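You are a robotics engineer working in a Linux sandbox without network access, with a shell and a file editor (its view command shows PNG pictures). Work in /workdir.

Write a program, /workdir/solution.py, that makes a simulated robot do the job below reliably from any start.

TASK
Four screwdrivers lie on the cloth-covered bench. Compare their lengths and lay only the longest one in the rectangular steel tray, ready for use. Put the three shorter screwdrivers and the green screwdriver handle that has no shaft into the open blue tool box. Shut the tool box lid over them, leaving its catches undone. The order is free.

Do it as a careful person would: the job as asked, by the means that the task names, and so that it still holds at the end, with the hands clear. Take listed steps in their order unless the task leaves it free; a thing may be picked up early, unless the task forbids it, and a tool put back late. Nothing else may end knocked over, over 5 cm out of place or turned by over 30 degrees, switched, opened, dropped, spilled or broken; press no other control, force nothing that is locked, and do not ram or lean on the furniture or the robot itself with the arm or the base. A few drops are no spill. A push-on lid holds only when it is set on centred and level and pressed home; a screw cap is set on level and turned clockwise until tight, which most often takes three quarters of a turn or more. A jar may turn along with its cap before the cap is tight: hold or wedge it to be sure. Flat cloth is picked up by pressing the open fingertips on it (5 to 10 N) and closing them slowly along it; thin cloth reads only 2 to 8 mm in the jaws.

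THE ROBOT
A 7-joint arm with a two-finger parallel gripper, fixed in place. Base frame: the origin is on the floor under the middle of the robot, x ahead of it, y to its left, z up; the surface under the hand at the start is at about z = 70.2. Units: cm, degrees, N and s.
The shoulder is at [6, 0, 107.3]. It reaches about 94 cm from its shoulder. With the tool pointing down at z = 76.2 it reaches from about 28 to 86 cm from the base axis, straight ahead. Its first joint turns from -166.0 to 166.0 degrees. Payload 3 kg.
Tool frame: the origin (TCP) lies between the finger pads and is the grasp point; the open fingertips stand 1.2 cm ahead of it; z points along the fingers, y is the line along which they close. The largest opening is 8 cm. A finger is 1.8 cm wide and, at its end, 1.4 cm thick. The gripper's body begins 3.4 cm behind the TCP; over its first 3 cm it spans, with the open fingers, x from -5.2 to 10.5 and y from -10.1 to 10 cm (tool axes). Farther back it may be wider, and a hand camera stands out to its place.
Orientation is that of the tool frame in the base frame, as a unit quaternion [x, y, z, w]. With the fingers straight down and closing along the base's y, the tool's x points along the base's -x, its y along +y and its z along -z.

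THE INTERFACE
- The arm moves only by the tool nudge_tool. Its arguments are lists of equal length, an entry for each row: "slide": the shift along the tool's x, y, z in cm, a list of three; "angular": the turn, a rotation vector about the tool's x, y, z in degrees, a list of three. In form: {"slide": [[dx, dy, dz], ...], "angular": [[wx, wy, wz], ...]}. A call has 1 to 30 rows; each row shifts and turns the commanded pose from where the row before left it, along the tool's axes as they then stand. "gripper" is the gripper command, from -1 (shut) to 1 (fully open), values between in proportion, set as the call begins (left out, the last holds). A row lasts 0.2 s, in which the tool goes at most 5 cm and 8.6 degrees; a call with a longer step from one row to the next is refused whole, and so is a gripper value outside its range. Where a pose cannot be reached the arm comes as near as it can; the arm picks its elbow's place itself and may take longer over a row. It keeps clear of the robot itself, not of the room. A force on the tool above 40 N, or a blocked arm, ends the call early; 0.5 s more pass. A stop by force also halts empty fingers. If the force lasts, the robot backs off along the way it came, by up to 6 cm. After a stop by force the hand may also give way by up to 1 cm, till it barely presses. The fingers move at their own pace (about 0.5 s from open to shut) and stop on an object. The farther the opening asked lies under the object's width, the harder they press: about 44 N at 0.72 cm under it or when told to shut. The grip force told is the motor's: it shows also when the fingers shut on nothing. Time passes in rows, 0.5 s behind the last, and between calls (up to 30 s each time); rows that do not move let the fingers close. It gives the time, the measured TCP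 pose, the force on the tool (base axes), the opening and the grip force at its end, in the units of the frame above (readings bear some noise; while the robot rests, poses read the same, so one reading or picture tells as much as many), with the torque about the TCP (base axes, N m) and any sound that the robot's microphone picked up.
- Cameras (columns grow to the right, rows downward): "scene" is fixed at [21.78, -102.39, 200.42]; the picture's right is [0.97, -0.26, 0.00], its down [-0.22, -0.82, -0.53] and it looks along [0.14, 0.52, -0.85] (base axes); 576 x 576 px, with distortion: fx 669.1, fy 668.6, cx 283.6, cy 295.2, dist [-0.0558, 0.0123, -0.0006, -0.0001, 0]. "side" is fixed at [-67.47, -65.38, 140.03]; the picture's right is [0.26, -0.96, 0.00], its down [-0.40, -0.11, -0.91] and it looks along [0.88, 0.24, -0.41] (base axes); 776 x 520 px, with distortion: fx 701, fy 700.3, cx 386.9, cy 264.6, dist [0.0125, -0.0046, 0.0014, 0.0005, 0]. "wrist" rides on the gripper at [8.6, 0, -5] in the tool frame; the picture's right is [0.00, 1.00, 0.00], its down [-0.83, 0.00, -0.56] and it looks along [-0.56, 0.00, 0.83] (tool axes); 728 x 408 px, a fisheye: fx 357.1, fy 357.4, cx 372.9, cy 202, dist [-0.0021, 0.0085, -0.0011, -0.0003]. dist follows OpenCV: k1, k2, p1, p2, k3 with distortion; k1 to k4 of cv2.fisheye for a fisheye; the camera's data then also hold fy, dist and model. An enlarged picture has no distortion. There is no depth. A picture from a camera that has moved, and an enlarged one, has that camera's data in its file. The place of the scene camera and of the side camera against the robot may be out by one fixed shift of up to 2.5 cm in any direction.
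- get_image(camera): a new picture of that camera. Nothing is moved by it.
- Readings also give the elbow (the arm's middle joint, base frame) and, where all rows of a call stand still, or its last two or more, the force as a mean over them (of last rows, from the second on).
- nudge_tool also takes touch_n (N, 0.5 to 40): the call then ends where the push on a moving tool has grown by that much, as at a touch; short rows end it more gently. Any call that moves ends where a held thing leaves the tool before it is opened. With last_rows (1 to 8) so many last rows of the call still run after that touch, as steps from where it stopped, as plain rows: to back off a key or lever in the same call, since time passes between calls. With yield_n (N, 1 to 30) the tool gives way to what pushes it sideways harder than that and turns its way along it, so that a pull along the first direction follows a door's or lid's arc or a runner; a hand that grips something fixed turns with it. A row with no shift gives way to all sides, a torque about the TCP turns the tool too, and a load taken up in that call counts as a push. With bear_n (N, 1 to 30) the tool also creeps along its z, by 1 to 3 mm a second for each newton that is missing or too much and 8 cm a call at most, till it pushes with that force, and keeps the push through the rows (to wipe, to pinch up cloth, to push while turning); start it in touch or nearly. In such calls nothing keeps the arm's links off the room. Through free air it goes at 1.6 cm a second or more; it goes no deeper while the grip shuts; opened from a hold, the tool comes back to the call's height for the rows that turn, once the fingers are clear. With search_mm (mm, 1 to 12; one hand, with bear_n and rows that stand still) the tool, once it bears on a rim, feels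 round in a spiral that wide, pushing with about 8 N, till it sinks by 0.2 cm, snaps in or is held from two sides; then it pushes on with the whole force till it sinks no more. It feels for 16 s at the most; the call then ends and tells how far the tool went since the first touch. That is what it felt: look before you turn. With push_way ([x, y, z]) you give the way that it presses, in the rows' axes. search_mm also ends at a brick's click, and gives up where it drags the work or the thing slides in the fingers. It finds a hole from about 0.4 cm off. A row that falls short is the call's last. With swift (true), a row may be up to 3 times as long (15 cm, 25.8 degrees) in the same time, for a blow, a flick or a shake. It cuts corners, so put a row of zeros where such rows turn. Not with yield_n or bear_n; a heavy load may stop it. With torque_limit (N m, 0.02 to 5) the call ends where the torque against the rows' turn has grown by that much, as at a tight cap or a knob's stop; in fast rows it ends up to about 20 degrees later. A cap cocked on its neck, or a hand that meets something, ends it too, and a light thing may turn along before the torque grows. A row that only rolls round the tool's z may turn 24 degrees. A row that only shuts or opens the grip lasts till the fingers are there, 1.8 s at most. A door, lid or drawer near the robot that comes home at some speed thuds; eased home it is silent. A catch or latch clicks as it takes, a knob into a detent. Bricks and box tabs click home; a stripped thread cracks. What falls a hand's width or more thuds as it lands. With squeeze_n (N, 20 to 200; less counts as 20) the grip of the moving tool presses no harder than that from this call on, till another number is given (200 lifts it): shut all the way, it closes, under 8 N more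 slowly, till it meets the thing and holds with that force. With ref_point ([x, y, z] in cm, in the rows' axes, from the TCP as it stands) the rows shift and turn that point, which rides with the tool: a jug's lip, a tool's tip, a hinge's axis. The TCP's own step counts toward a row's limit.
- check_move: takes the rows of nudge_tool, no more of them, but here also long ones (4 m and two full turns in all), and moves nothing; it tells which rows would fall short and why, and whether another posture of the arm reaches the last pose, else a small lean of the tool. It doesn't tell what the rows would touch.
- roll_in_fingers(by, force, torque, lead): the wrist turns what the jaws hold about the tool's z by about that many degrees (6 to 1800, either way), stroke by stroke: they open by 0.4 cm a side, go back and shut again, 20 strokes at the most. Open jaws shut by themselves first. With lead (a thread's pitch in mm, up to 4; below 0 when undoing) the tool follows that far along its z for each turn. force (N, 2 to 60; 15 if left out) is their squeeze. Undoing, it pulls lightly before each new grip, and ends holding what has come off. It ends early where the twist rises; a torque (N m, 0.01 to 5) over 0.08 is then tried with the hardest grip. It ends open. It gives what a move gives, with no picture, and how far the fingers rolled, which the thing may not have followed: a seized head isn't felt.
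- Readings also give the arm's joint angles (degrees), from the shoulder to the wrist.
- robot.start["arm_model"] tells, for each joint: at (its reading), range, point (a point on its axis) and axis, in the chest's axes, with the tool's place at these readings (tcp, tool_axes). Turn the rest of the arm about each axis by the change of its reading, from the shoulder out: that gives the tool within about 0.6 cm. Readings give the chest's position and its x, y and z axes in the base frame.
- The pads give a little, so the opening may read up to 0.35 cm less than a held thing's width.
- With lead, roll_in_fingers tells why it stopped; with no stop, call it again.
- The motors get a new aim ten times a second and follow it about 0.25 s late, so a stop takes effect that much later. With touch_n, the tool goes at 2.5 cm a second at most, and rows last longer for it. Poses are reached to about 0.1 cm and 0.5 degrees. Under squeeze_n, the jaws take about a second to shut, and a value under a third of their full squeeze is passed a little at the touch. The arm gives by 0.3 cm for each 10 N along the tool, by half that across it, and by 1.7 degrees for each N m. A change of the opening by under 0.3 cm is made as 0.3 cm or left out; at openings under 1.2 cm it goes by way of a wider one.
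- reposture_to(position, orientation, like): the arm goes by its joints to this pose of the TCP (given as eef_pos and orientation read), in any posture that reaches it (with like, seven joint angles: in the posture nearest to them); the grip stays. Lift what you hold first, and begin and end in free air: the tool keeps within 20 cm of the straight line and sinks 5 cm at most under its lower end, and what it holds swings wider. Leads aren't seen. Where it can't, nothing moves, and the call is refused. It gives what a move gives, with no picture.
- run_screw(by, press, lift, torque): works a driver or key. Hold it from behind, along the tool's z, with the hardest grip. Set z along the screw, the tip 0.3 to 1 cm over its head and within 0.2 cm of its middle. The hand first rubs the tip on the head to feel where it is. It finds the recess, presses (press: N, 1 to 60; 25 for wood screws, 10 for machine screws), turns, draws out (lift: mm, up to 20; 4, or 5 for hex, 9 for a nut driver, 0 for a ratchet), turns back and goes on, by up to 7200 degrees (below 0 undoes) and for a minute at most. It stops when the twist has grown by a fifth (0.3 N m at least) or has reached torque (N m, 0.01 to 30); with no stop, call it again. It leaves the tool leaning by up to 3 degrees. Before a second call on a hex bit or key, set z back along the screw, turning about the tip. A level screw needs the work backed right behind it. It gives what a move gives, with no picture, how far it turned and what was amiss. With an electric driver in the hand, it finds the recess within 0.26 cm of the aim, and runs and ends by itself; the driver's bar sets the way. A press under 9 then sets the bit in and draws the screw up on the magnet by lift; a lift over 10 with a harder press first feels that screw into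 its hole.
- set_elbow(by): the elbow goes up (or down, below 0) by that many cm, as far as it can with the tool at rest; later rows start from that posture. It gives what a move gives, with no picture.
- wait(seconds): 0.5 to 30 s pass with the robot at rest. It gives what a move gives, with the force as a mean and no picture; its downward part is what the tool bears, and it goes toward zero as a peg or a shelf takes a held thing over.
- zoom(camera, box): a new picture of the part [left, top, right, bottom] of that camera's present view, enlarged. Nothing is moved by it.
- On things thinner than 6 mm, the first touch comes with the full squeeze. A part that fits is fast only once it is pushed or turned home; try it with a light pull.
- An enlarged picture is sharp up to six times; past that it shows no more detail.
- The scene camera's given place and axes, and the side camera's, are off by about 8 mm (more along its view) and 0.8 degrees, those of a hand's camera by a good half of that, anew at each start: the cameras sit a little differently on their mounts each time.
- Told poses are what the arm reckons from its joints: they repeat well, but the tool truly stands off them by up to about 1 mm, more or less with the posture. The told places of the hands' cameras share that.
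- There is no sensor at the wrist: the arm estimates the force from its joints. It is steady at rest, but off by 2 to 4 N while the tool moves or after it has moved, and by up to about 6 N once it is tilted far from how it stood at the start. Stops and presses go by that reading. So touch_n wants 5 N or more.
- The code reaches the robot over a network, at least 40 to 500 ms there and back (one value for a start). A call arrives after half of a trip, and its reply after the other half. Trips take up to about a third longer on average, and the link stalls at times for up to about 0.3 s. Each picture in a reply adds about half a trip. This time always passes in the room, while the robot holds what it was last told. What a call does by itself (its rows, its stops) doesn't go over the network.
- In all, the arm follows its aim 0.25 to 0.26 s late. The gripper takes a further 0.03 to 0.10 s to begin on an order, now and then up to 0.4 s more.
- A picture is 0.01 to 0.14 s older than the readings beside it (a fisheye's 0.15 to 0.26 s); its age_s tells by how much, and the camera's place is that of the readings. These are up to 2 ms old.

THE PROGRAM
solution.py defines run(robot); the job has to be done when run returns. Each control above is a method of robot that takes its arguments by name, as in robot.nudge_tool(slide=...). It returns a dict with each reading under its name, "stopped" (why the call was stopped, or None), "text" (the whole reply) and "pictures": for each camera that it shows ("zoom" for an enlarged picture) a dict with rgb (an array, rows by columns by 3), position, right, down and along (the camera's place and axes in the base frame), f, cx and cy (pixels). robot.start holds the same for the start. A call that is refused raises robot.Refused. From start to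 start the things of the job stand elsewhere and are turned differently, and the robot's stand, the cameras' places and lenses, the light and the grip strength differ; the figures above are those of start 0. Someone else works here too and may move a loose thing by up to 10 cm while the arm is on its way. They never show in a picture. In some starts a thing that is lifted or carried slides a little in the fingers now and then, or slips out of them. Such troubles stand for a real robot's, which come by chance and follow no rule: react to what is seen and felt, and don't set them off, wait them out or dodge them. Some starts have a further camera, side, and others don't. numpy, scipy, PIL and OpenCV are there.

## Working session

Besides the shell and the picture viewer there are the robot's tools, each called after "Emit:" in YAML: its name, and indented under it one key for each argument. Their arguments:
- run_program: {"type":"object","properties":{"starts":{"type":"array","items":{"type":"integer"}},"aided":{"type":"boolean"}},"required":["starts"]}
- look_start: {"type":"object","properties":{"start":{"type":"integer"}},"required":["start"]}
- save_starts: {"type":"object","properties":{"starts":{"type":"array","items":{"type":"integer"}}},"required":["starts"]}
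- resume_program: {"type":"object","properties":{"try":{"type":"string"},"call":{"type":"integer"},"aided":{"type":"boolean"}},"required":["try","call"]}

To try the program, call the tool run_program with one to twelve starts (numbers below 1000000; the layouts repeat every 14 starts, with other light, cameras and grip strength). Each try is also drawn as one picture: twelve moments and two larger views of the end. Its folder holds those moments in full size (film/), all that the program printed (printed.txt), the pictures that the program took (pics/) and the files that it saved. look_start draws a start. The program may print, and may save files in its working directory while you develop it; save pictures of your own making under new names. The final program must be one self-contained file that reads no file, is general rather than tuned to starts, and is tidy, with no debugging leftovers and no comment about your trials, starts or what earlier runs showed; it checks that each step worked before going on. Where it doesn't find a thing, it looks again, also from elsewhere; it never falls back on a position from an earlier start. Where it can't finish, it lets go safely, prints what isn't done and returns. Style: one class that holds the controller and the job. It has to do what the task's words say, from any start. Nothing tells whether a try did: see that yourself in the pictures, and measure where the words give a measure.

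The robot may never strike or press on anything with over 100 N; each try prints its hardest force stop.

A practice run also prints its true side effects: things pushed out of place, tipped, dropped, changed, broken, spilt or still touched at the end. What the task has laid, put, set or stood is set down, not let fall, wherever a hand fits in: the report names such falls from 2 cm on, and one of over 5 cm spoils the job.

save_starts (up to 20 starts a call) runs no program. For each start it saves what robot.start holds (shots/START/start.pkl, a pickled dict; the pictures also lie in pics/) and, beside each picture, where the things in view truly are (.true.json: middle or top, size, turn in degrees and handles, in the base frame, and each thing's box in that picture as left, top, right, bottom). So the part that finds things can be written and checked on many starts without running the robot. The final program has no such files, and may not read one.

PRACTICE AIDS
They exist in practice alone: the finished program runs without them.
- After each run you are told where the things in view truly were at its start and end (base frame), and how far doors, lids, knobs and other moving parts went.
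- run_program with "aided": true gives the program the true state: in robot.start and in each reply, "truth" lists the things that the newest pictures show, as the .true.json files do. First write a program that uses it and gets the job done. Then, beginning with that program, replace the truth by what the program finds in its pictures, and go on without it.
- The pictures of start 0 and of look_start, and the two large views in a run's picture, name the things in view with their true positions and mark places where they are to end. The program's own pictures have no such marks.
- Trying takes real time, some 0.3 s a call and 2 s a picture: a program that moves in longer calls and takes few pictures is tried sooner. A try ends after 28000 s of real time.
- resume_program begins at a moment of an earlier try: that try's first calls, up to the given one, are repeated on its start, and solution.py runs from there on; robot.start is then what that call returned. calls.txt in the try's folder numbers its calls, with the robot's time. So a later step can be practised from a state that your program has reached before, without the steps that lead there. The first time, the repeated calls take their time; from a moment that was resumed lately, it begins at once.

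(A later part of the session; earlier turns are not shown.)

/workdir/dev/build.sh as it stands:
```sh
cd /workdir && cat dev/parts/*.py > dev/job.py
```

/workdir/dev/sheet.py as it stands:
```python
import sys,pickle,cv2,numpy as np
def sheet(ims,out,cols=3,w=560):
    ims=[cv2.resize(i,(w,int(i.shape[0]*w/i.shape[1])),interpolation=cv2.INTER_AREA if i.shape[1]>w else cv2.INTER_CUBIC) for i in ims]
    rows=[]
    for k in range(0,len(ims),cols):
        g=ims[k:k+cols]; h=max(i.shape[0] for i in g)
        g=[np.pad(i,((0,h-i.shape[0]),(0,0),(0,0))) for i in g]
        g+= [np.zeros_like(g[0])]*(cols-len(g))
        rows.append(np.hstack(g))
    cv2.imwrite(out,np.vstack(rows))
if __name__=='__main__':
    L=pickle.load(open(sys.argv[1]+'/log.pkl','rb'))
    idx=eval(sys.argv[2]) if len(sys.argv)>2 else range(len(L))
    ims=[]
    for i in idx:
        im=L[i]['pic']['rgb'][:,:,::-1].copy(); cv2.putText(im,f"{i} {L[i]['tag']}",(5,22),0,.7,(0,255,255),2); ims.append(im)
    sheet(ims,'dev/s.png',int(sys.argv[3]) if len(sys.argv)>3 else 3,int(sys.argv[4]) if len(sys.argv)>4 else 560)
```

Emit:
run_program:
  starts: [207,208,209,210,211,212,213]
  aided: false

```text
start 207: the program ran to its end; ended at 551 s after 244 calls; force stops 0; side effects: none; picture: runs/036_start207/film.png
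truly, at the start (base frame, cm): large screwdriver middle [27.4, -41.9, 71.5], turned 102.0 degrees; tool tray top [60.1, -29.5, 70.6], turned -102.0 degrees; thin screwdriver middle [25.8, -24.9, 70.9], turned -168.0 degrees; toolbox top [79.0, 6.0, 70.6], turned -90.0 degrees; short screwdriver middle [32.1, -13.9, 71.1], turned -138.0 degrees; stubby screwdriver middle [48.2, -62.2, 71.8], turned -130.0 degrees; screwdriver handle middle [26.6, -68.7, 71.3], turned 170.0 degrees; tool box lid middle [92.7, 6.0, 88.8], turned to 92.6 degrees (shut 0.0, open 105.0)
truly, at the end (base frame, cm): large screwdriver middle [59.9, -29.7, 71.9], turned -126.0 degrees; tool tray top [60.1, -29.5, 70.6], turned -102.0 degrees; thin screwdriver middle [78.3, 11.9, 71.3], turned -6.0 degrees; short screwdriver middle [77.6, 8.0, 71.5], turned 2.0 degrees; stubby screwdriver middle [76.3, -1.0, 72.2], turned -6.0 degrees; screwdriver handle middle [79.4, 2.7, 71.7], turned 160.0 degrees; tool box lid middle [78.5, 5.8, 83.8], turned to -0.0 degrees (shut 0.0, open 105.0); spray bottle trigger middle [51.8, 20.8, 92.7], turned to -0.0 degrees (shut 0.0, open 20.0); kitchen scale tare button middle [60.1, 40.0, 89.9], slid to -0.0 (shut 0.0, open 0.2); spray bottle middle [55.0, 19.0, 83.7], turned -30.0 degrees; kitchen scale middle [68.7, 45.5, 88.9], turned -90.0 degrees; tool box left catch middle [67.3, 15.9, 76.7], turned to 80.0 degrees (shut 0.0, open 80.0)
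truly, parts that move: tool box lid turns from 0 (shut) to 105 (open) degrees: 92.6 at the start, -0 to 92.7 on the way, -0 at the end; tool box right catch turns from 0 (shut) to 80 (open) degrees: 80 at the start, 80 to 80 on the way, 80 at the end; spray bottle trigger turns from 0 (shut) to 20 (open) degrees: -0 at the start, -0 to -0 on the way, -0 at the end; tool box left catch turns from 0 (shut) to 80 (open) degrees: 80 at the start, 80 to 80 on the way, 80 at the end; kitchen scale tare button slides from 0 (shut) to 2 (open) mm: -0 at the start, -0 to -0 on the way, -0 at the end
The blue tool: it slipped out of the fingers.

start 208: the program ran to its end; ended at 467 s after 220 calls; force stops 0; side effects: none; picture: runs/036_start208/film.png
truly, at the start (base frame, cm): large screwdriver middle [37.2, -30.5, 71.5], turned 84.0 degrees; tool tray top [59.4, -30.0, 70.6], turned -89.0 degrees; thin screwdriver middle [31.0, -49.3, 70.9], turned 140.0 degrees; toolbox top [84.0, -0.1, 70.6], turned -90.0 degrees; short screwdriver middle [43.3, -22.0, 71.1], turned 87.0 degrees; stubby screwdriver middle [37.6, -77.5, 71.8], turned 150.0 degrees; screwdriver handle middle [45.2, -47.4, 71.3], turned -63.0 degrees; tool box lid middle [97.7, -0.1, 88.8], turned to 92.6 degrees (shut 0.0, open 105.0); spray bottle trigger middle [56.8, 14.7, 92.7], turned to -0.0 degrees (shut 0.0, open 20.0); spray bottle middle [60.0, 12.9, 83.7], turned -30.0 degrees
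truly, at the end (base frame, cm): large screwdriver middle [59.2, -30.9, 71.9], turned 67.0 degrees; tool tray top [59.4, -30.0, 70.6], turned -89.0 degrees; thin screwdriver middle [83.5, 6.8, 71.3], turned -22.0 degrees; toolbox top [84.0, -0.2, 70.6], turned -90.0 degrees; short screwdriver middle [84.9, 4.3, 71.5], turned -22.0 degrees; stubby screwdriver middle [82.8, -8.0, 72.2], turned 156.0 degrees; screwdriver handle middle [84.3, -3.0, 71.7], turned -18.0 degrees; tool box lid middle [83.7, -0.2, 83.8], turned to -0.0 degrees (shut 0.0, open 105.0); spray bottle trigger middle [56.8, 14.7, 92.7], turned to -0.0 degrees (shut 0.0, open 20.0); spray bottle middle [60.0, 12.9, 83.7], turned -30.0 degrees; kitchen scale tare button middle [65.1, 40.0, 89.9], slid to -0.0 (shut 0.0, open 0.2); tool box left catch middle [72.4, 9.7, 76.7], turned to 80.0 degrees (shut 0.0, open 80.0); kitchen scale middle [73.7, 45.5, 88.9], turned -90.0 degrees
truly, parts that move: tool box lid turns from 0 (shut) to 105 (open) degrees: 92.6 at the start, -0 to 92.7 on the way, -0 at the end; spray bottle trigger turns from 0 (shut) to 20 (open) degrees: -0 at the start, -0 to -0 on the way, -0 at the end; tool box right catch turns from 0 (shut) to 80 (open) degrees: 80 at the start, 80 to 80 on the way, 80 at the end; tool box left catch turns from 0 (shut) to 80 (open) degrees: 80 at the start, 80 to 80 on the way, 80 at the end; kitchen scale tare button slides from 0 (shut) to 2 (open) mm: -0 at the start, -0 to -0 on the way, -0 at the end

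start 209: the program ran to its end; ended at 507 s after 237 calls; force stops 0; side effects: none; picture: runs/036_start209/film.png
truly, at the start (base frame, cm): large screwdriver middle [26.7, -26.3, 71.5], turned -93.0 degrees; tool tray top [57.2, -25.3, 70.6], turned 84.0 degrees; thin screwdriver middle [37.7, -29.4, 70.9], turned -72.0 degrees; toolbox top [75.7, 9.0, 70.6], turned -90.0 degrees; short screwdriver middle [44.8, -3.1, 71.1], turned 155.0 degrees; stubby screwdriver middle [37.5, -64.3, 71.8], turned -68.0 degrees; screwdriver handle middle [28.2, -50.5, 71.3], turned -129.0 degrees; tool box lid middle [91.2, 9.0, 87.6], turned to 105.0 degrees (shut 0.0, open 105.0); spray bottle trigger middle [48.5, 23.8, 92.7], turned to -0.0 degrees (shut 0.0, open 20.0); spray bottle middle [51.7, 22.0, 83.7], turned -30.0 degrees; kitchen scale tare button middle [60.1, 45.0, 89.9], slid to -0.0 (shut 0.0, open 0.2)
truly, at the end (base frame, cm): large screwdriver middle [57.9, -24.6, 71.9], turned -120.0 degrees; tool tray top [57.2, -25.3, 70.6], turned 84.0 degrees; thin screwdriver middle [75.5, 15.0, 71.3], turned 12.0 degrees; short screwdriver middle [75.4, 9.3, 71.5], turned 160.0 degrees; stubby screwdriver middle [75.1, 0.5, 72.2], turned 143.0 degrees; screwdriver handle middle [73.8, 5.1, 71.7], turned 151.0 degrees; tool box lid middle [75.7, 8.9, 83.8], turned to -0.0 degrees (shut 0.0, open 105.0); spray bottle trigger middle [48.5, 23.8, 92.7], turned to -0.0 degrees (shut 0.0, open 20.0); kitchen scale tare button middle [60.1, 45.0, 89.9], slid to -0.0 (shut 0.0, open 0.2); spray bottle middle [51.7, 22.0, 83.7], turned -30.0 degrees; tool box left catch middle [64.4, 18.8, 76.7], turned to 80.0 degrees (shut 0.0, open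 80.0); kitchen scale middle [68.7, 50.5, 88.9], turned -90.0 degrees
truly, parts that move: tool box lid turns from 0 (shut) to 105 (open) degrees: 105 at the start, -0 to 105 on the way, -0 at the end; spray bottle trigger turns from 0 (shut) to 20 (open) degrees: -0 at the start, -0 to -0 on the way, -0 at the end; kitchen scale tare button slides from 0 (shut) to 2 (open) mm: -0 at the start, -0 to -0 on the way, -0 at the end; tool box right catch turns from 0 (shut) to 80 (open) degrees: 80 at the start, 80 to 80 on the way, 80 at the end; tool box left catch turns from 0 (shut) to 80 (open) degrees: 80 at the start, 80 to 80 on the way, 80 at the end

start 210: the program ran to its end; ended at 538 s after 239 calls; force stops 0; side effects: none; picture: runs/036_start210/film.png
truly, at the start (base frame, cm): large screwdriver middle [29.1, -29.8, 71.5], turned -89.0 degrees; tool tray top [61.0, -30.1, 70.6], turned -88.0 degrees; thin screwdriver middle [43.9, -55.8, 70.9], turned 155.0 degrees; toolbox top [84.0, 1.4, 70.6], turned -90.0 degrees; short screwdriver middle [39.6, -18.2, 71.1], turned 43.0 degrees; stubby screwdriver middle [39.9, -70.4, 71.8], turned 115.0 degrees; screwdriver handle middle [29.9, -61.0, 71.3], turned -30.0 degrees; tool box lid middle [97.7, 1.4, 88.8], turned to 92.6 degrees (shut 0.0, open 105.0); spray bottle trigger middle [56.8, 16.3, 92.7], turned to -0.0 degrees (shut 0.0, open 20.0); steel tumbler middle [64.0, -9.6, 75.2], turned -90.0 degrees; tool box right catch middle [72.5, -8.6, 76.7], turned to 80.0 degrees (shut 0.0, open 80.0)
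truly, at the end (base frame, cm): large screwdriver middle [61.4, -30.0, 71.9], turned 67.0 degrees; tool tray top [61.0, -30.1, 70.6], turned -88.0 degrees; thin screwdriver middle [83.9, 7.1, 71.3], turned -6.0 degrees; short screwdriver middle [83.3, 3.5, 71.5], turned -21.0 degrees; stubby screwdriver middle [82.7, -6.1, 72.2], turned 151.0 degrees; screwdriver handle middle [85.0, -1.7, 71.7], turned 163.0 degrees; tool box lid middle [83.7, 1.1, 83.8], turned to -0.0 degrees (shut 0.0, open 105.0); spray bottle trigger middle [56.8, 16.3, 92.7], turned to -0.0 degrees (shut 0.0, open 20.0); kitchen scale tare button middle [65.1, 35.0, 89.9], slid to -0.0 (shut 0.0, open 0.2); spray bottle middle [60.0, 14.4, 83.7], turned -30.0 degrees; kitchen scale middle [73.7, 40.5, 88.9], turned -90.0 degrees; tool box left catch middle [72.3, 10.9, 76.7], turned to 80.0 degrees (shut 0.0, open 80.0); bulb switch rocker middle [91.8, -5.0, 134.3], turned to 7.0 degrees (shut -7.0, open 7.0)
truly, parts that move: tool box lid turns from 0 (shut) to 105 (open) degrees: 92.6 at the start, -0 to 92.7 on the way, -0 at the end; spray bottle trigger turns from 0 (shut) to 20 (open) degrees: -0 at the start, -0 to -0 on the way, -0 at the end; tool box right catch turns from 0 (shut) to 80 (open) degrees: 80 at the start, 80 to 80 on the way, 80 at the end; tool box left catch turns from 0 (shut) to 80 (open) degrees: 80 at the start, 80 to 80 on the way, 80 at the end; kitchen scale tare button slides from 0 (shut) to 2 (open) mm: -0 at the start, -0 to -0 on the way, -0 at the end; bulb switch rocker turns from -7 (shut) to 7 (open) degrees: 7 at the start, 7 to 7 on the way, 7 at the end
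The blue tool: it slipped out of the fingers.

start 211: the program ran to its end; ended at 554 s after 229 calls; force stops 0; side effects: none; picture: runs/036_start211/film.png
truly, at the start (base frame, cm): large screwdriver middle [30.2, -40.2, 71.5], turned -129.0 degrees; tool tray top [62.2, -39.6, 70.6], turned 167.0 degrees; thin screwdriver middle [43.9, -42.2, 70.9], turned -81.0 degrees; toolbox top [84.0, -4.0, 70.6], turned -90.0 degrees; short screwdriver middle [51.9, -20.3, 71.1], turned -42.0 degrees; stubby screwdriver middle [35.8, -72.5, 71.8], turned -87.0 degrees; screwdriver handle middle [29.0, -58.7, 71.3], turned 1.0 degrees; tool box lid middle [97.7, -4.0, 88.8], turned to 92.6 degrees (shut 0.0, open 105.0)
truly, at the end (base frame, cm): large screwdriver middle [62.4, -39.9, 71.9], turned -37.0 degrees; tool tray top [62.2, -39.6, 70.6], turned 167.0 degrees; thin screwdriver middle [83.6, 2.1, 71.3], turned -17.0 degrees; short screwdriver middle [83.0, -5.6, 71.5], turned 15.0 degrees; stubby screwdriver middle [80.9, -14.0, 72.2], turned -14.0 degrees; screwdriver handle middle [84.3, -10.5, 71.7], turned -18.0 degrees; tool box lid middle [83.7, -4.0, 83.8], turned to -0.0 degrees (shut 0.0, open 105.0); spray bottle trigger middle [56.8, 10.9, 92.7], turned to -0.0 degrees (shut 0.0, open 20.0); kitchen scale tare button middle [65.1, 35.0, 89.9], slid to -0.0 (shut 0.0, open 0.2); spray bottle middle [60.0, 9.0, 83.7], turned -30.0 degrees; bulb switch rocker middle [91.8, -5.0, 134.3], turned to 7.0 degrees (shut -7.0, open 7.0); kitchen scale middle [73.7, 40.5, 88.9], turned -90.0 degrees; tool box left catch middle [72.4, 5.9, 76.7], turned to 80.0 degrees (shut 0.0, open 80.0)
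truly, parts that move: tool box lid turns from 0 (shut) to 105 (open) degrees: 92.6 at the start, -0 to 93.3 on the way, -0 at the end; spray bottle trigger turns from 0 (shut) to 20 (open) degrees: -0 at the start, -0 to -0 on the way, -0 at the end; tool box right catch turns from 0 (shut) to 80 (open) degrees: 80 at the start, 80 to 80 on the way, 80 at the end; tool box left catch turns from 0 (shut) to 80 (open) degrees: 80 at the start, 80 to 80 on the way, 80 at the end; kitchen scale tare button slides from 0 (shut) to 2 (open) mm: -0 at the start, -0 to -0 on the way, -0 at the end; bulb switch rocker turns from -7 (shut) to 7 (open) degrees: 7 at the start, 7 to 7 on the way, 7 at the end

start 212: the program ran to its end; ended at 495 s after 221 calls; force stops 0; side effects: none; picture: runs/036_start212/film.png
truly, at the start (base frame, cm): large screwdriver middle [29.0, -28.3, 71.5], turned 32.0 degrees; tool tray top [56.1, -30.6, 70.6], turned -84.0 degrees; thin screwdriver middle [34.9, -44.1, 70.9], turned -141.0 degrees; toolbox top [76.6, 8.6, 70.6], turned -82.0 degrees; short screwdriver middle [29.3, -17.4, 71.1], turned -8.0 degrees; stubby screwdriver middle [24.6, -71.1, 71.8], turned -151.0 degrees; screwdriver handle middle [48.3, -52.7, 71.3], turned -24.0 degrees; tool box lid middle [92.0, 10.7, 87.6], turned to 104.8 degrees (shut 0.0, open 105.0)
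truly, at the end (base frame, cm): large screwdriver middle [56.4, -31.1, 71.9], turned -60.0 degrees; tool tray top [56.1, -30.6, 70.6], turned -84.0 degrees; thin screwdriver middle [74.6, 14.6, 71.3], turned 19.0 degrees; short screwdriver middle [75.1, 9.6, 71.5], turned 10.0 degrees; stubby screwdriver middle [75.4, 1.2, 72.2], turned 1.0 degrees; screwdriver handle middle [78.4, 5.2, 71.7], turned -7.0 degrees; tool box lid middle [76.2, 8.6, 83.8], turned to -0.0 degrees (shut 0.0, open 105.0); spray bottle trigger middle [49.4, 18.8, 92.7], turned to -0.0 degrees (shut 0.0, open 20.0); kitchen scale tare button middle [60.1, 40.0, 89.9], slid to -0.0 (shut 0.0, open 0.2); spray bottle middle [52.6, 17.0, 83.7], turned -30.0 degrees; kitchen scale middle [68.7, 45.5, 88.9], turned -90.0 degrees; tool box left catch middle [63.6, 17.0, 76.7], turned to 80.0 degrees (shut 0.0, open 80.0)
truly, parts that move: tool box lid turns from 0 (shut) to 105 (open) degrees: 104.8 at the start, -0 to 105 on the way, -0 at the end; spray bottle trigger turns from 0 (shut) to 20 (open) degrees: -0 at the start, -0 to -0 on the way, -0 at the end; tool box right catch turns from 0 (shut) to 80 (open) degrees: 80 at the start, 80 to 80 on the way, 80 at the end; tool box left catch turns from 0 (shut) to 80 (open) degrees: 80 at the start, 80 to 80 on the way, 80 at the end; kitchen scale tare button slides from 0 (shut) to 2 (open) mm: -0 at the start, -0 to -0 on the way, -0 at the end

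start 213: the program ran to its end; ended at 608 s after 277 calls; force stops 0; side effects: none; picture: runs/036_start213/film.png
truly, at the start (base frame, cm): large screwdriver middle [32.8, -27.0, 71.5], turned 0.0 degrees; tool tray top [63.4, -35.7, 70.6], turned 178.0 degrees; thin screwdriver middle [38.3, -47.8, 70.9], turned 82.0 degrees; toolbox top [84.0, 1.1, 70.6], turned -90.0 degrees; short screwdriver middle [52.2, -20.2, 71.1], turned 30.0 degrees; stubby screwdriver middle [56.5, -65.5, 71.8], turned -75.0 degrees; screwdriver handle middle [34.7, -59.8, 71.3], turned -8.0 degrees; tool box lid middle [97.7, 1.1, 88.8], turned to 92.6 degrees (shut 0.0, open 105.0)
truly, at the end (base frame, cm): large screwdriver middle [62.7, -35.5, 71.9], turned -27.0 degrees; tool tray top [63.4, -35.7, 70.6], turned 178.0 degrees; thin screwdriver middle [83.2, 6.9, 71.3], turned -17.0 degrees; short screwdriver middle [82.9, 3.1, 71.5], turned -7.0 degrees; stubby screwdriver middle [82.2, -6.2, 72.2], turned -5.0 degrees; screwdriver handle middle [84.5, -2.6, 71.7], turned -18.0 degrees; tool box lid middle [83.7, 1.1, 83.8], turned to -0.0 degrees (shut 0.0, open 105.0); spray bottle trigger middle [56.8, 15.9, 92.7], turned to -0.0 degrees (shut 0.0, open 20.0); kitchen scale tare button middle [65.1, 40.0, 89.9], slid to -0.0 (shut 0.0, open 0.2); spray bottle middle [60.0, 14.0, 83.7], turned -30.0 degrees; bulb switch rocker middle [91.8, 0.0, 134.3], turned to 7.0 degrees (shut -7.0, open 7.0); tool box left catch middle [72.4, 11.1, 76.7], turned to 80.0 degrees (shut 0.0, open 80.0); kitchen scale middle [73.7, 45.5, 88.9], turned -90.0 degrees
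truly, parts that move: tool box lid turns from 0 (shut) to 105 (open) degrees: 92.6 at the start, -0 to 92.7 on the way, -0 at the end; spray bottle trigger turns from 0 (shut) to 20 (open) degrees: -0 at the start, -0 to -0 on the way, -0 at the end; tool box right catch turns from 0 (shut) to 80 (open) degrees: 80 at the start, 80 to 80 on the way, 80 at the end; tool box left catch turns from 0 (shut) to 80 (open) degrees: 80 at the start, 80 to 80 on the way, 80 at the end; kitchen scale tare button slides from 0 (shut) to 2 (open) mm: -0 at the start, -0 to -0 on the way, -0 at the end; bulb switch rocker turns from -7 (shut) to 7 (open) degrees: 7 at the start, 7 to 7 on the way, 7 at the end
The blue tool: it slipped out of the fingers.
The blue tool: it slipped out of the fingers.
```

View /workdir/runs/035_start201/film.png

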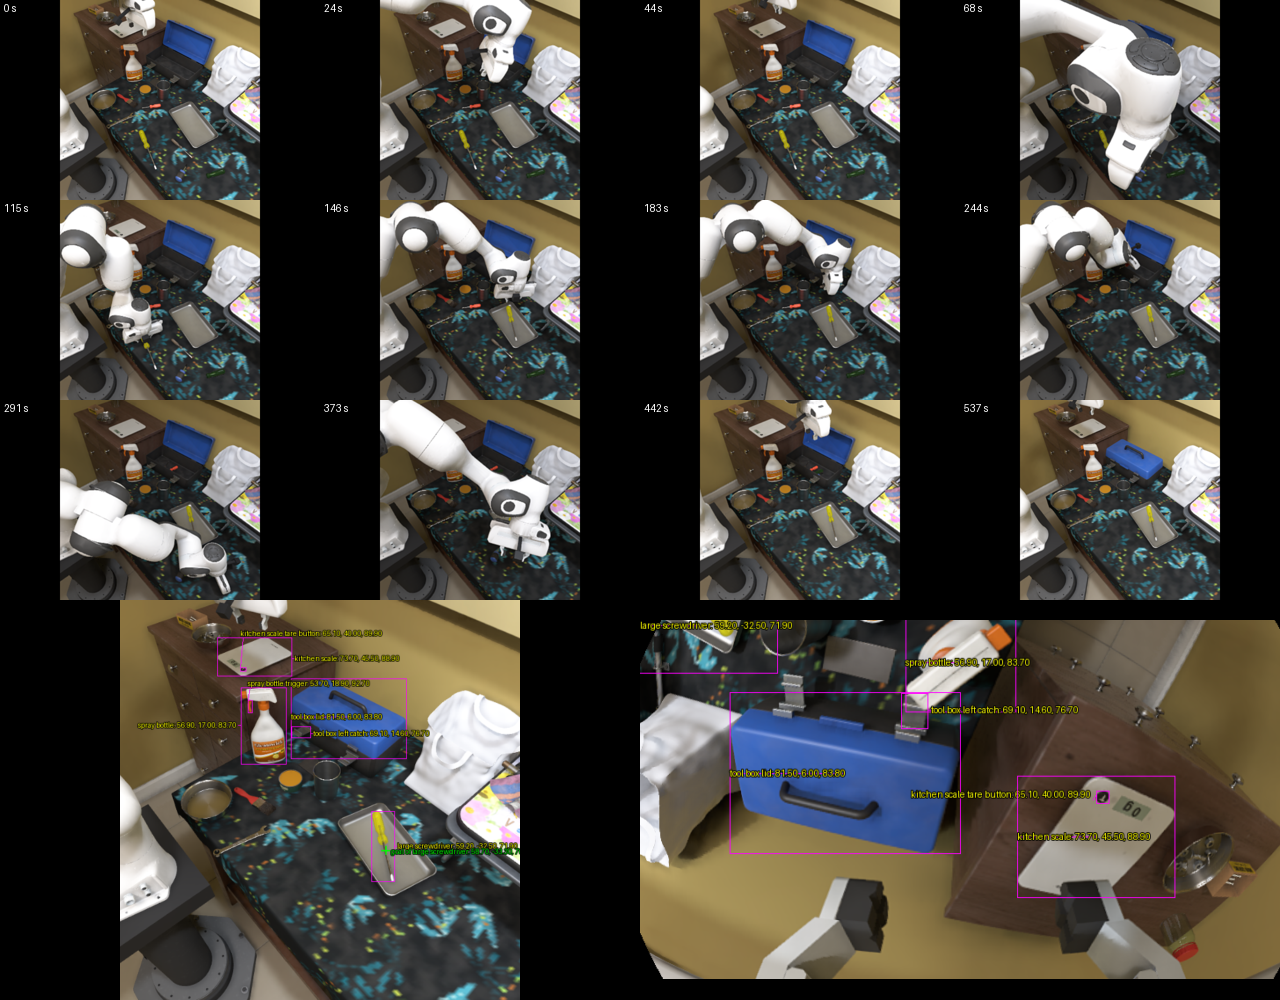

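```bash
cd /workdir && ls runs/036_start213 && head -c 1500 runs/036_start213/calls.txt && echo && cat dev/ev.py && cat dev/pv.py && cat dev/replay.py
```

```text
calls.txt
film
film.png
pics
printed.txt
solution.py
1 1.2 s nudge_tool
2 2.4 s wait
3 4.7 s reposture_to
4 5.8 s wait
5 6.0 s get_image
6 8.5 s reposture_to
7 9.6 s wait
8 9.8 s get_image
9 12.0 s reposture_to
10 13.1 s wait
11 13.2 s get_image
12 15.1 s reposture_to
13 16.2 s wait
14 16.3 s get_image
15 18.1 s reposture_to
16 19.3 s wait
17 19.4 s get_image
18 21.7 s reposture_to
19 22.8 s wait
20 22.9 s get_image
21 24.5 s reposture_to
22 25.7 s wait
23 25.8 s get_image
24 27.4 s reposture_to
25 28.5 s wait
26 28.6 s get_image
27 31.3 s reposture_to
28 32.5 s wait
29 32.6 s get_image
30 34.7 s reposture_to
31 35.9 s wait
32 36.0 s get_image
33 37.9 s reposture_to
34 39.0 s wait
35 39.1 s get_image
36 41.0 s reposture_to
37 42.1 s wait
38 42.3 s get_image
39 44.0 s reposture_to
40 45.1 s wait
41 45.2 s get_image
42 47.3 s reposture_to
43 48.4 s wait
44 48.5 s get_image
45 50.6 s reposture_to
46 51.7 s wait
47 51.9 s get_image
48 54.2 s reposture_to
49 55.3 s wait
50 55.5 s get_image
51 57.4 s reposture_to
52 58.5 s wait
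53 58.6 s get_image
54 60.7 s reposture_to
55 61.8 s wait
56 62.0 s get_image
57 94.3 s reposture_to
58 95.8 s reposture_to
59 96.9 s wait
60 97.0 s get_image
61 99.5 s reposture_to
62 100.6 s wait
63 100.7 s get_image
64 102.5 s reposture_to
65 103.6 s wait
66 103.7 s get_image
67 115.7 s nudge_tool
68 116.8 s wait
69 119.0 s reposture_to
70 120.6 s reposture_to
71 123.0 s reposture_to
72 125.4 s reposture_to
73 127.2 s reposture_to
74 128.3 s wait
75 128.4 s get_image
76 135.2 s nudge_tool
77 136.2 s nudge_t
import sys,glob,re,numpy as np
for pat in sys.argv[1:]:
  for run in sorted(glob.glob('/workdir/runs/'+pat+'*')):
    print('==',run.split('/')[-1]); last=''
    for l in open((glob.glob(run+'/log.txt')+[run+'/printed.txt'])[0]):
        l=l.rstrip()
        m=re.match(r'\s+T \d+ (.*?) (\[.*?\]) -> (\[.*?\])',l)
        if m:
            d=np.linalg.norm(np.subtract(eval(m[2]),eval(m[3])))
            if d>1.7 and 'lid' not in m[1] or d>.5 and not re.search('screwdriver|tool ?box',m[1]): print(l[:130])
        elif 'STOP' in l: print(re.sub(r'; the commanded.*?\[',' [',l).replace('the force on the tool changed by as much as was asked','force')[:150])
        elif l.startswith('  inhand'):
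            v=re.search(r'(\[.*?\]) (\S+) (\S+)',l); c=eval(v[1])
            if abs(c[2])>.25 or abs(c[1])>.3 or abs(c[0])>.7: print(l,'|',last)
        elif l.startswith('  shut'): last=l.strip()[:20]
        elif l.startswith('  find'):
            p=l.split(); s=float(p[4]); lim=dict(yellow=.7,brown=.82,red=.8,green=.5,blue=.55)[p[2]]
            e=re.search(r'\((\[.*?\]), (-?\d+)\)',l); bad=e and (np.abs(eval(e[1])[:2]).max()>.8 or abs(int(e[2]))>9 and (p[2]!='green' or abs(int(e[2]))<171))
            inbox=float(p[5].strip('[,'))>69
            if s<(.48 if inbox else lim) or bad: print(l[:120])
        elif l.startswith('  plan'):
            c=min(eval(re.search(r'\[.*?\]',l)[0])); fall=float(re.search(r'fall (\S+)',l)[1])
            if c>25 or fall>1.6: print(l[:200])
        elif l.startswith('  lidplan'):
            if min(eval(re.search(r'\[.*?\]',l)[0]))>25: print(l[:200])
        elif l.startswith('  SHOVE'): print(l)
        elif l.startswith('  tight'):
            if float(l.split()[-1])<1: print(l)
        elif not l.startswith(' ') and not l.startswith('cloth'): print(l[:150])
import sys,glob,cv2; sys.path.insert(0,'/workdir/dev')
from sheet import sheet
def pics(run):
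    calls=[int(l.split()[0]) for l in open(run+'/calls.txt') if 'get_image' in l]
    fs=sorted(f for f in glob.glob(run+'/pics/*.png') if '/000_' not in f)
    return dict(zip(calls,fs))
if __name__=='__main__':
    run=glob.glob('/workdir/runs/'+sys.argv[1]+'*')[0]; P=pics(run)
    ims=[]
    for n in sys.argv[2].split(','):
        im=cv2.imread(P[int(n)]); cv2.putText(im,n,(5,22),0,.7,(0,255,255),2); ims.append(im)
    sheet(ims,'/workdir/dev/s.png',int(sys.argv[3]) if len(sys.argv)>3 else 2,int(sys.argv[4]) if len(sys.argv)>4 else 728)
from fake import *
import json,re
from pv import pics
from types import SimpleNamespace as NS
def view(path,width=6):
    d=json.load(open(path[:-4]+'.json')); rgb=cv2.imread(path)[:,:,::-1].copy()
    A=Rot.from_matrix(np.array([d['right'],d['down'],d['along']]).T).as_matrix(); p=np.array(d['position'])
    C=np.array([[0,1,0],[-.829,0,-.559],[-.559,0,.829]]).T; R=A@C.T; tcp=p-R@CAMERA
    return NS(rgb=rgb,place=p,axes=A,fingers=balls_in(tcp,R,Job.gripping(width)),d=d,tcp=tcp,R=R)
def job(run):
    run=glob.glob('/workdir/runs/'+run+'*')[0]; n=int(run.split('start')[1])
    r=NS(start=pickle.load(open('/workdir/shots/%d/start.pkl'%(n%14),'rb'))); j=Job(r); P=pics(run)
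    d=json.load(open(run+'/pics/000_wrist.json')); j.lens=dict(j.lens); j.lens.update({k:d[k] for k in ('f','fy','cx','cy','dist') if k in d})
    txt=open((glob.glob(run+'/log.txt')+[run+'/printed.txt'])[0]).read(); m=re.search(r'^end .*?(\[.*\]) ([\d.]+)',txt,re.M)
    if m: j.mount=np.array(eval(m[1]))
    m=re.search(r'^cloth (\[.*\])',txt,re.M)
    if m: j.cloth=np.array(eval(m[1]))
    return j,P,txt
import gzip
def load(run,n):
    j,P,txt=job(run); d=glob.glob('/workdir/runs/'+run+'*')[0]
    big=pickle.load(gzip.open(d+'/big.pkl.gz')); big['clutter']=big['clutter'].astype(np.float32)
    j.__dict__.update(big); j.__dict__.update(pickle.load(open(d+'/state%03d.pkl'%n,'rb'))); j.update_field(); return j
```

```bash
cd /workdir && for s in 207 210 213; do echo == $s; awk '$1>150' runs/036_start$s/calls.txt | tr '\n' ';' | sed 's/reposture_to/R/g;s/nudge_tool/N/g;s/get_image/IMG/g;s/ s / /g'; echo; done
```

```text
== 207
151 357.1 R;152 359.2 R;153 360.8 R;154 362.3 R;155 363.5 wait;156 363.6 IMG;157 369.1 N;158 370.2 N;159 371.4 wait;160 376.0 N;161 378.8 R;162 380.1 R;163 382.6 R;164 383.8 wait;165 383.9 IMG;166 386.4 R;167 387.5 wait;168 387.7 IMG;169 389.8 R;170 390.9 wait;171 391.1 IMG;172 403.7 N;173 404.9 wait;174 407.4 R;175 408.6 wait;176 408.8 IMG;177 415.3 N;178 416.9 N;179 418.1 wait;180 423.6 N;181 426.1 R;182 428.4 R;183 430.7 R;184 436.2 N;185 437.6 N;186 438.8 wait;187 444.3 N;188 445.5 wait;189 445.7 IMG;190 448.3 R;191 450.3 R;192 451.3 R;193 452.5 wait;194 452.6 IMG;195 455.5 R;196 456.7 wait;197 456.9 IMG;198 460.8 R;199 462.0 wait;200 462.2 IMG;201 464.1 R;202 465.3 wait;203 465.5 IMG;204 467.7 R;205 468.9 wait;206 469.0 IMG;207 472.9 R;208 474.1 wait;209 474.3 IMG;210 476.6 R;211 477.8 wait;212 478.0 IMG;213 485.4 R;214 487.2 R;215 488.4 wait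;216 488.6 IMG;217 490.3 R;218 491.5 wait;219 491.7 IMG;220 494.2 R;221 495.4 wait;222 495.6 IMG;223 503.6 N;224 504.8 wait;225 508.1 R;226 511.1 R;227 512.7 R;228 515.4 N;229 517.0 N;230 518.2 wait;231 530.5 N;232 532.0 N;233 533.2 wait;234 536.3 N;235 539.6 R;236 542.6 R;237 543.8 wait;238 544.0 IMG;239 545.9 R;240 547.1 wait;241 547.3 IMG;242 549.8 R;243 551.0 wait;244 551.2 IMG;
== 210
151 360.5 N;152 361.6 wait;153 364.2 N;154 366.6 R;155 368.4 R;156 369.6 wait;157 369.7 IMG;158 371.9 R;159 373.0 wait;160 373.1 IMG;161 375.1 R;162 376.2 wait;163 376.4 IMG;164 388.5 N;165 389.6 wait;166 391.8 R;167 392.9 wait;168 393.0 IMG;169 399.4 N;170 400.9 N;171 402.0 wait;172 407.5 N;173 409.8 R;174 411.4 R;175 413.9 R;176 415.8 R;177 418.0 R;178 419.5 R;179 425.5 N;180 426.8 N;181 427.9 wait;182 433.9 N;183 435.0 wait;184 435.1 IMG;185 437.7 R;186 439.5 R;187 441.4 R;188 442.5 wait;189 442.6 IMG;190 444.6 R;191 445.8 wait;192 445.9 IMG;193 449.1 R;194 450.2 wait;195 450.4 IMG;196 452.2 R;197 453.3 wait;198 453.4 IMG;199 456.2 R;200 457.3 wait;201 457.4 IMG;202 462.1 R;203 463.2 wait;204 463.4 IMG;205 465.5 R;206 466.7 wait;207 466.8 IMG;208 474.3 R;209 476.1 R;210 477.3 wait;211 477.4 IMG;212 479.9 R;213 481.0 wait;214 481.1 IMG;215 482.8 R;216 483.9 wait;217 484.1 IMG;218 491.9 N;219 493.0 wait;220 496.3 R;221 499.4 R;222 501.1 R;223 503.7 N;224 505.3 N;225 506.4 wait;226 518.6 N;227 519.6 N;228 520.8 wait;229 523.8 N;230 527.3 R;231 530.3 R;232 531.4 wait;233 531.5 IMG;234 534.0 R;235 535.1 wait;236 535.4 IMG;237 537.0 R;238 538.1 wait;239 538.3 IMG;
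== 213
151 344.0 N;152 345.1 wait;153 345.2 IMG;154 356.8 N;155 357.9 wait;156 360.0 R;157 361.9 R;158 363.9 R;159 365.0 wait;160 365.1 IMG;161 370.7 N;162 372.2 N;163 373.3 wait;164 376.5 N;165 378.5 R;166 380.0 R;167 381.3 R;168 382.7 R;169 384.2 R;170 385.4 wait;171 385.5 IMG;172 387.0 R;173 390.6 R;174 391.6 R;175 392.8 wait;176 392.9 IMG;177 395.0 R;178 396.1 wait;179 396.2 IMG;180 408.6 N;181 409.7 wait;182 411.8 R;183 413.5 R;184 415.2 R;185 416.6 R;186 417.7 wait;187 417.9 IMG;188 422.9 N;189 424.4 N;190 425.6 wait;191 429.6 N;192 431.7 R;193 433.8 R;194 435.2 R;195 436.3 wait;196 436.4 IMG;197 440.5 R;198 441.4 R;199 442.6 wait;200 442.7 IMG;201 444.7 R;202 445.8 wait;203 445.9 IMG;204 458.7 N;205 459.8 wait;206 463.2 R;207 466.0 R;208 467.5 R;209 473.3 N;210 474.8 N;211 475.9 wait;212 481.6 N;213 483.8 R;214 485.3 R;215 487.0 R;216 489.4 R;217 491.8 R;218 497.2 N;219 498.6 N;220 499.7 wait;221 505.1 N;222 506.2 wait;223 506.3 IMG;224 509.9 R;225 511.5 R;226 512.7 wait;227 512.8 IMG;228 514.8 R;229 515.9 wait;230 516.0 IMG;231 519.4 R;232 520.5 wait;233 520.6 IMG;234 523.0 R;235 524.2 wait;236 524.3 IMG;237 526.4 R;238 527.5 wait;239 527.6 IMG;240 532.4 R;241 533.5 wait;242 533.6 IMG;243 535.7 R;244 536.8 wait;245 536.9 IMG;246 544.3 R;247 546.1 R;248 547.3 wait;249 547.4 IMG;250 549.8 R;251 550.9 wait;252 551.0 IMG;253 552.7 R;254 553.8 wait;255 554.0 IMG;256 562.2 N;257 563.4 wait;258 566.7 R;259 569.7 R;260 571.4 R;261 574.1 N;262 575.6 N;263 576.7 wait;264 588.9 N;265 590.0 N;266 591.1 wait;267 594.1 N;268 597.5 R;269 600.5 R;270 601.7 wait;271 601.8 IMG;272 603.5 R;273 604.6 wait;274 604.7 IMG;275 606.4 R;276 607.5 wait;277 607.6 IMG;
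```

View /workdir/runs/036_start213/film.png

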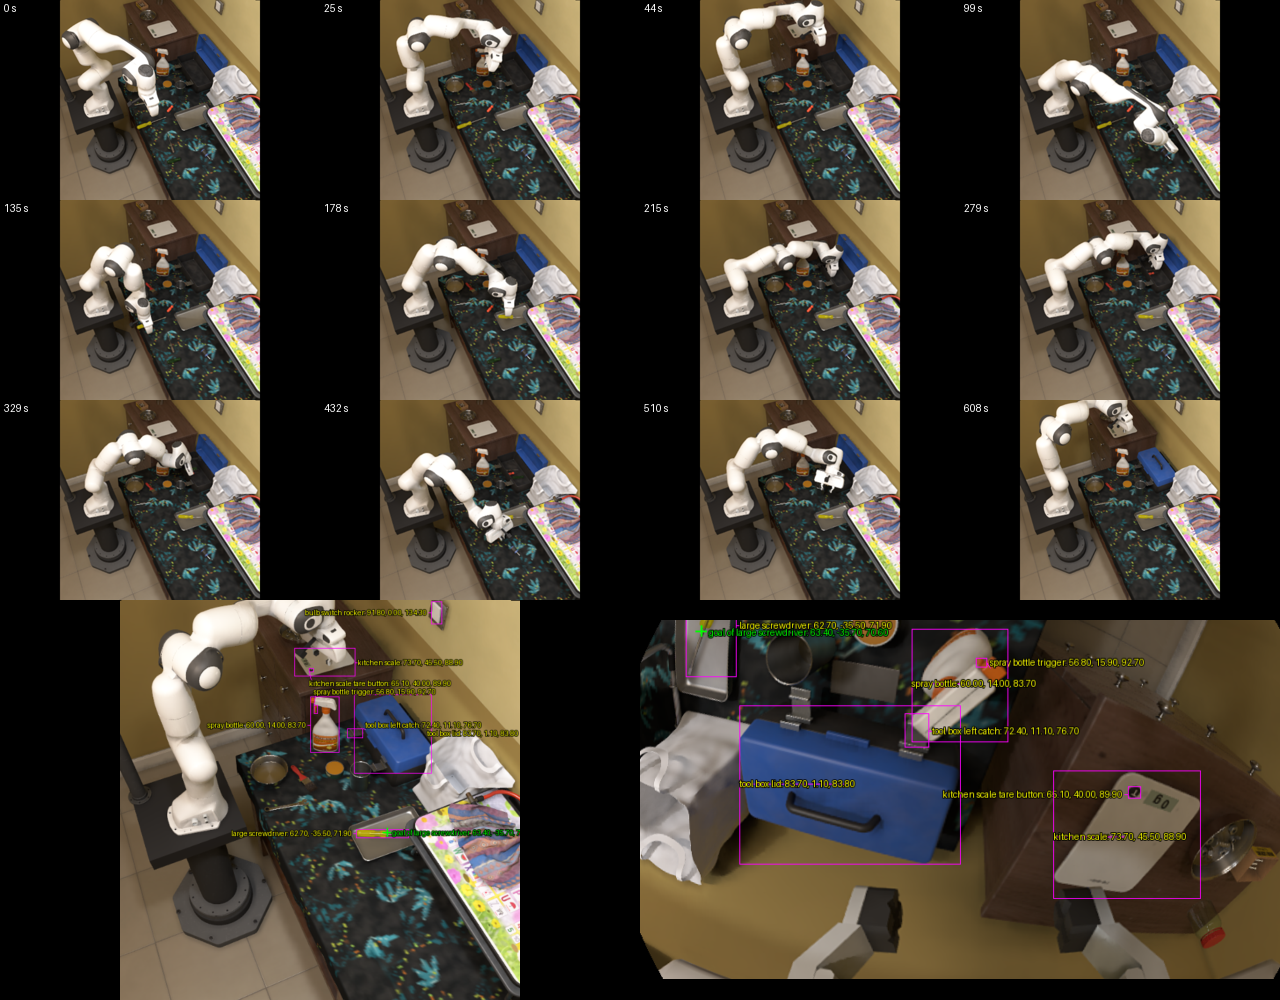

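```bash
cd /workdir && grep -l "slipped" runs/*/printed.txt runs/*/log.txt 2>/dev/null | while read f; do echo $f $(grep -h "slipped" $f | tr '\n' ' '); done; ls runs | wc -l; cat dev/mk.sh; ls dev; grep -n "self.dbg" dev/job.py | cut -c1-220
```

```text
runs/010_start56/printed.txt The blue tool: it slipped out of the fingers. The blue tool: it slipped out of the fingers.
runs/015_start60/printed.txt The brown tool: it slipped out of the fingers.
runs/019_start77/printed.txt The blue tool: it slipped out of the fingers.
runs/019_start82/printed.txt The blue tool: it slipped out of the fingers.
runs/019_start93/printed.txt The blue tool: it slipped out of the fingers.
runs/020_start77/printed.txt raise RuntimeError('it slipped out of the fingers') RuntimeError: it slipped out of the fingers
runs/022_start70/printed.txt The blue tool: it slipped out of the fingers.
runs/029_start105/printed.txt The blue tool: it slipped out of the fingers.
runs/036_start207/printed.txt The blue tool: it slipped out of the fingers.
runs/036_start210/printed.txt The blue tool: it slipped out of the fingers.
runs/036_start213/printed.txt The blue tool: it slipped out of the fingers. The blue tool: it slipped out of the fingers.
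runs/019_start77/log.txt The blue tool: it slipped out of the fingers.
runs/019_start82/log.txt The blue tool: it slipped out of the fingers.
runs/019_start93/log.txt The blue tool: it slipped out of the fingers.
runs/022_start70/log.txt The blue tool: it slipped out of the fingers.
98
cd /workdir && sh dev/build.sh && cat dev/job.py dev/trace.py > solution.py && python3 -c "import ast;ast.parse(open('solution.py').read())"
base.py
build.sh
calib.py
colors.py
e1.py
e2.py
e3.py
e4.py
e5.py
e6.py
ed.py
ev.py
fake.py
final.sh
final_v1.py
jam.py
job.py
lid2.py
lid3.py
lidtest.py
lt.sh
lv.py
m2.png
m3.png
m4.py
m5.py
m6.py
m7.py
m8.py
m_scene_0.png
m_scene_12.png
m_scene_6.png
meas.py
mk.sh
montage.py
montage2.py
mosaic.py
par.sh
parts
pv.py
ref.py
replay.py
res.py
rest.py
s.png
s1.png
s2.png
sheet.py
stereo.py
t_cal.py
t_find.py
t_keeper.py
t_map.py
t_plan.py
t_prep.py
t_prof.py
t_slice.py
tf.sh
trace.py
truths.py
383:        self.dbg = score, place, yaw
412:        self.dbg = score, place, yaw
460:        self.dbg = sorted([(round(f.cost, 1), f.x.round(1).tolist(), round(np.median(np.abs(f.fun)), 2)) for f in fits]), len(outlines)
733:        self.dbg = [round(plan.cost, 1) for plan in plans]
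823:        self.dbg = [round(plan.cost, 1) for plan in plans]
861:        self.dbg = [shifts[i], shifts[j], total.min(), gaps.min()]
873:            self.dbg += [costs.sum(), gaps.min()]
```

```bash
cd /workdir && python3 dev/pv.py 036_start213 160,171,187,196 2 728
```

```text
(no output)
```

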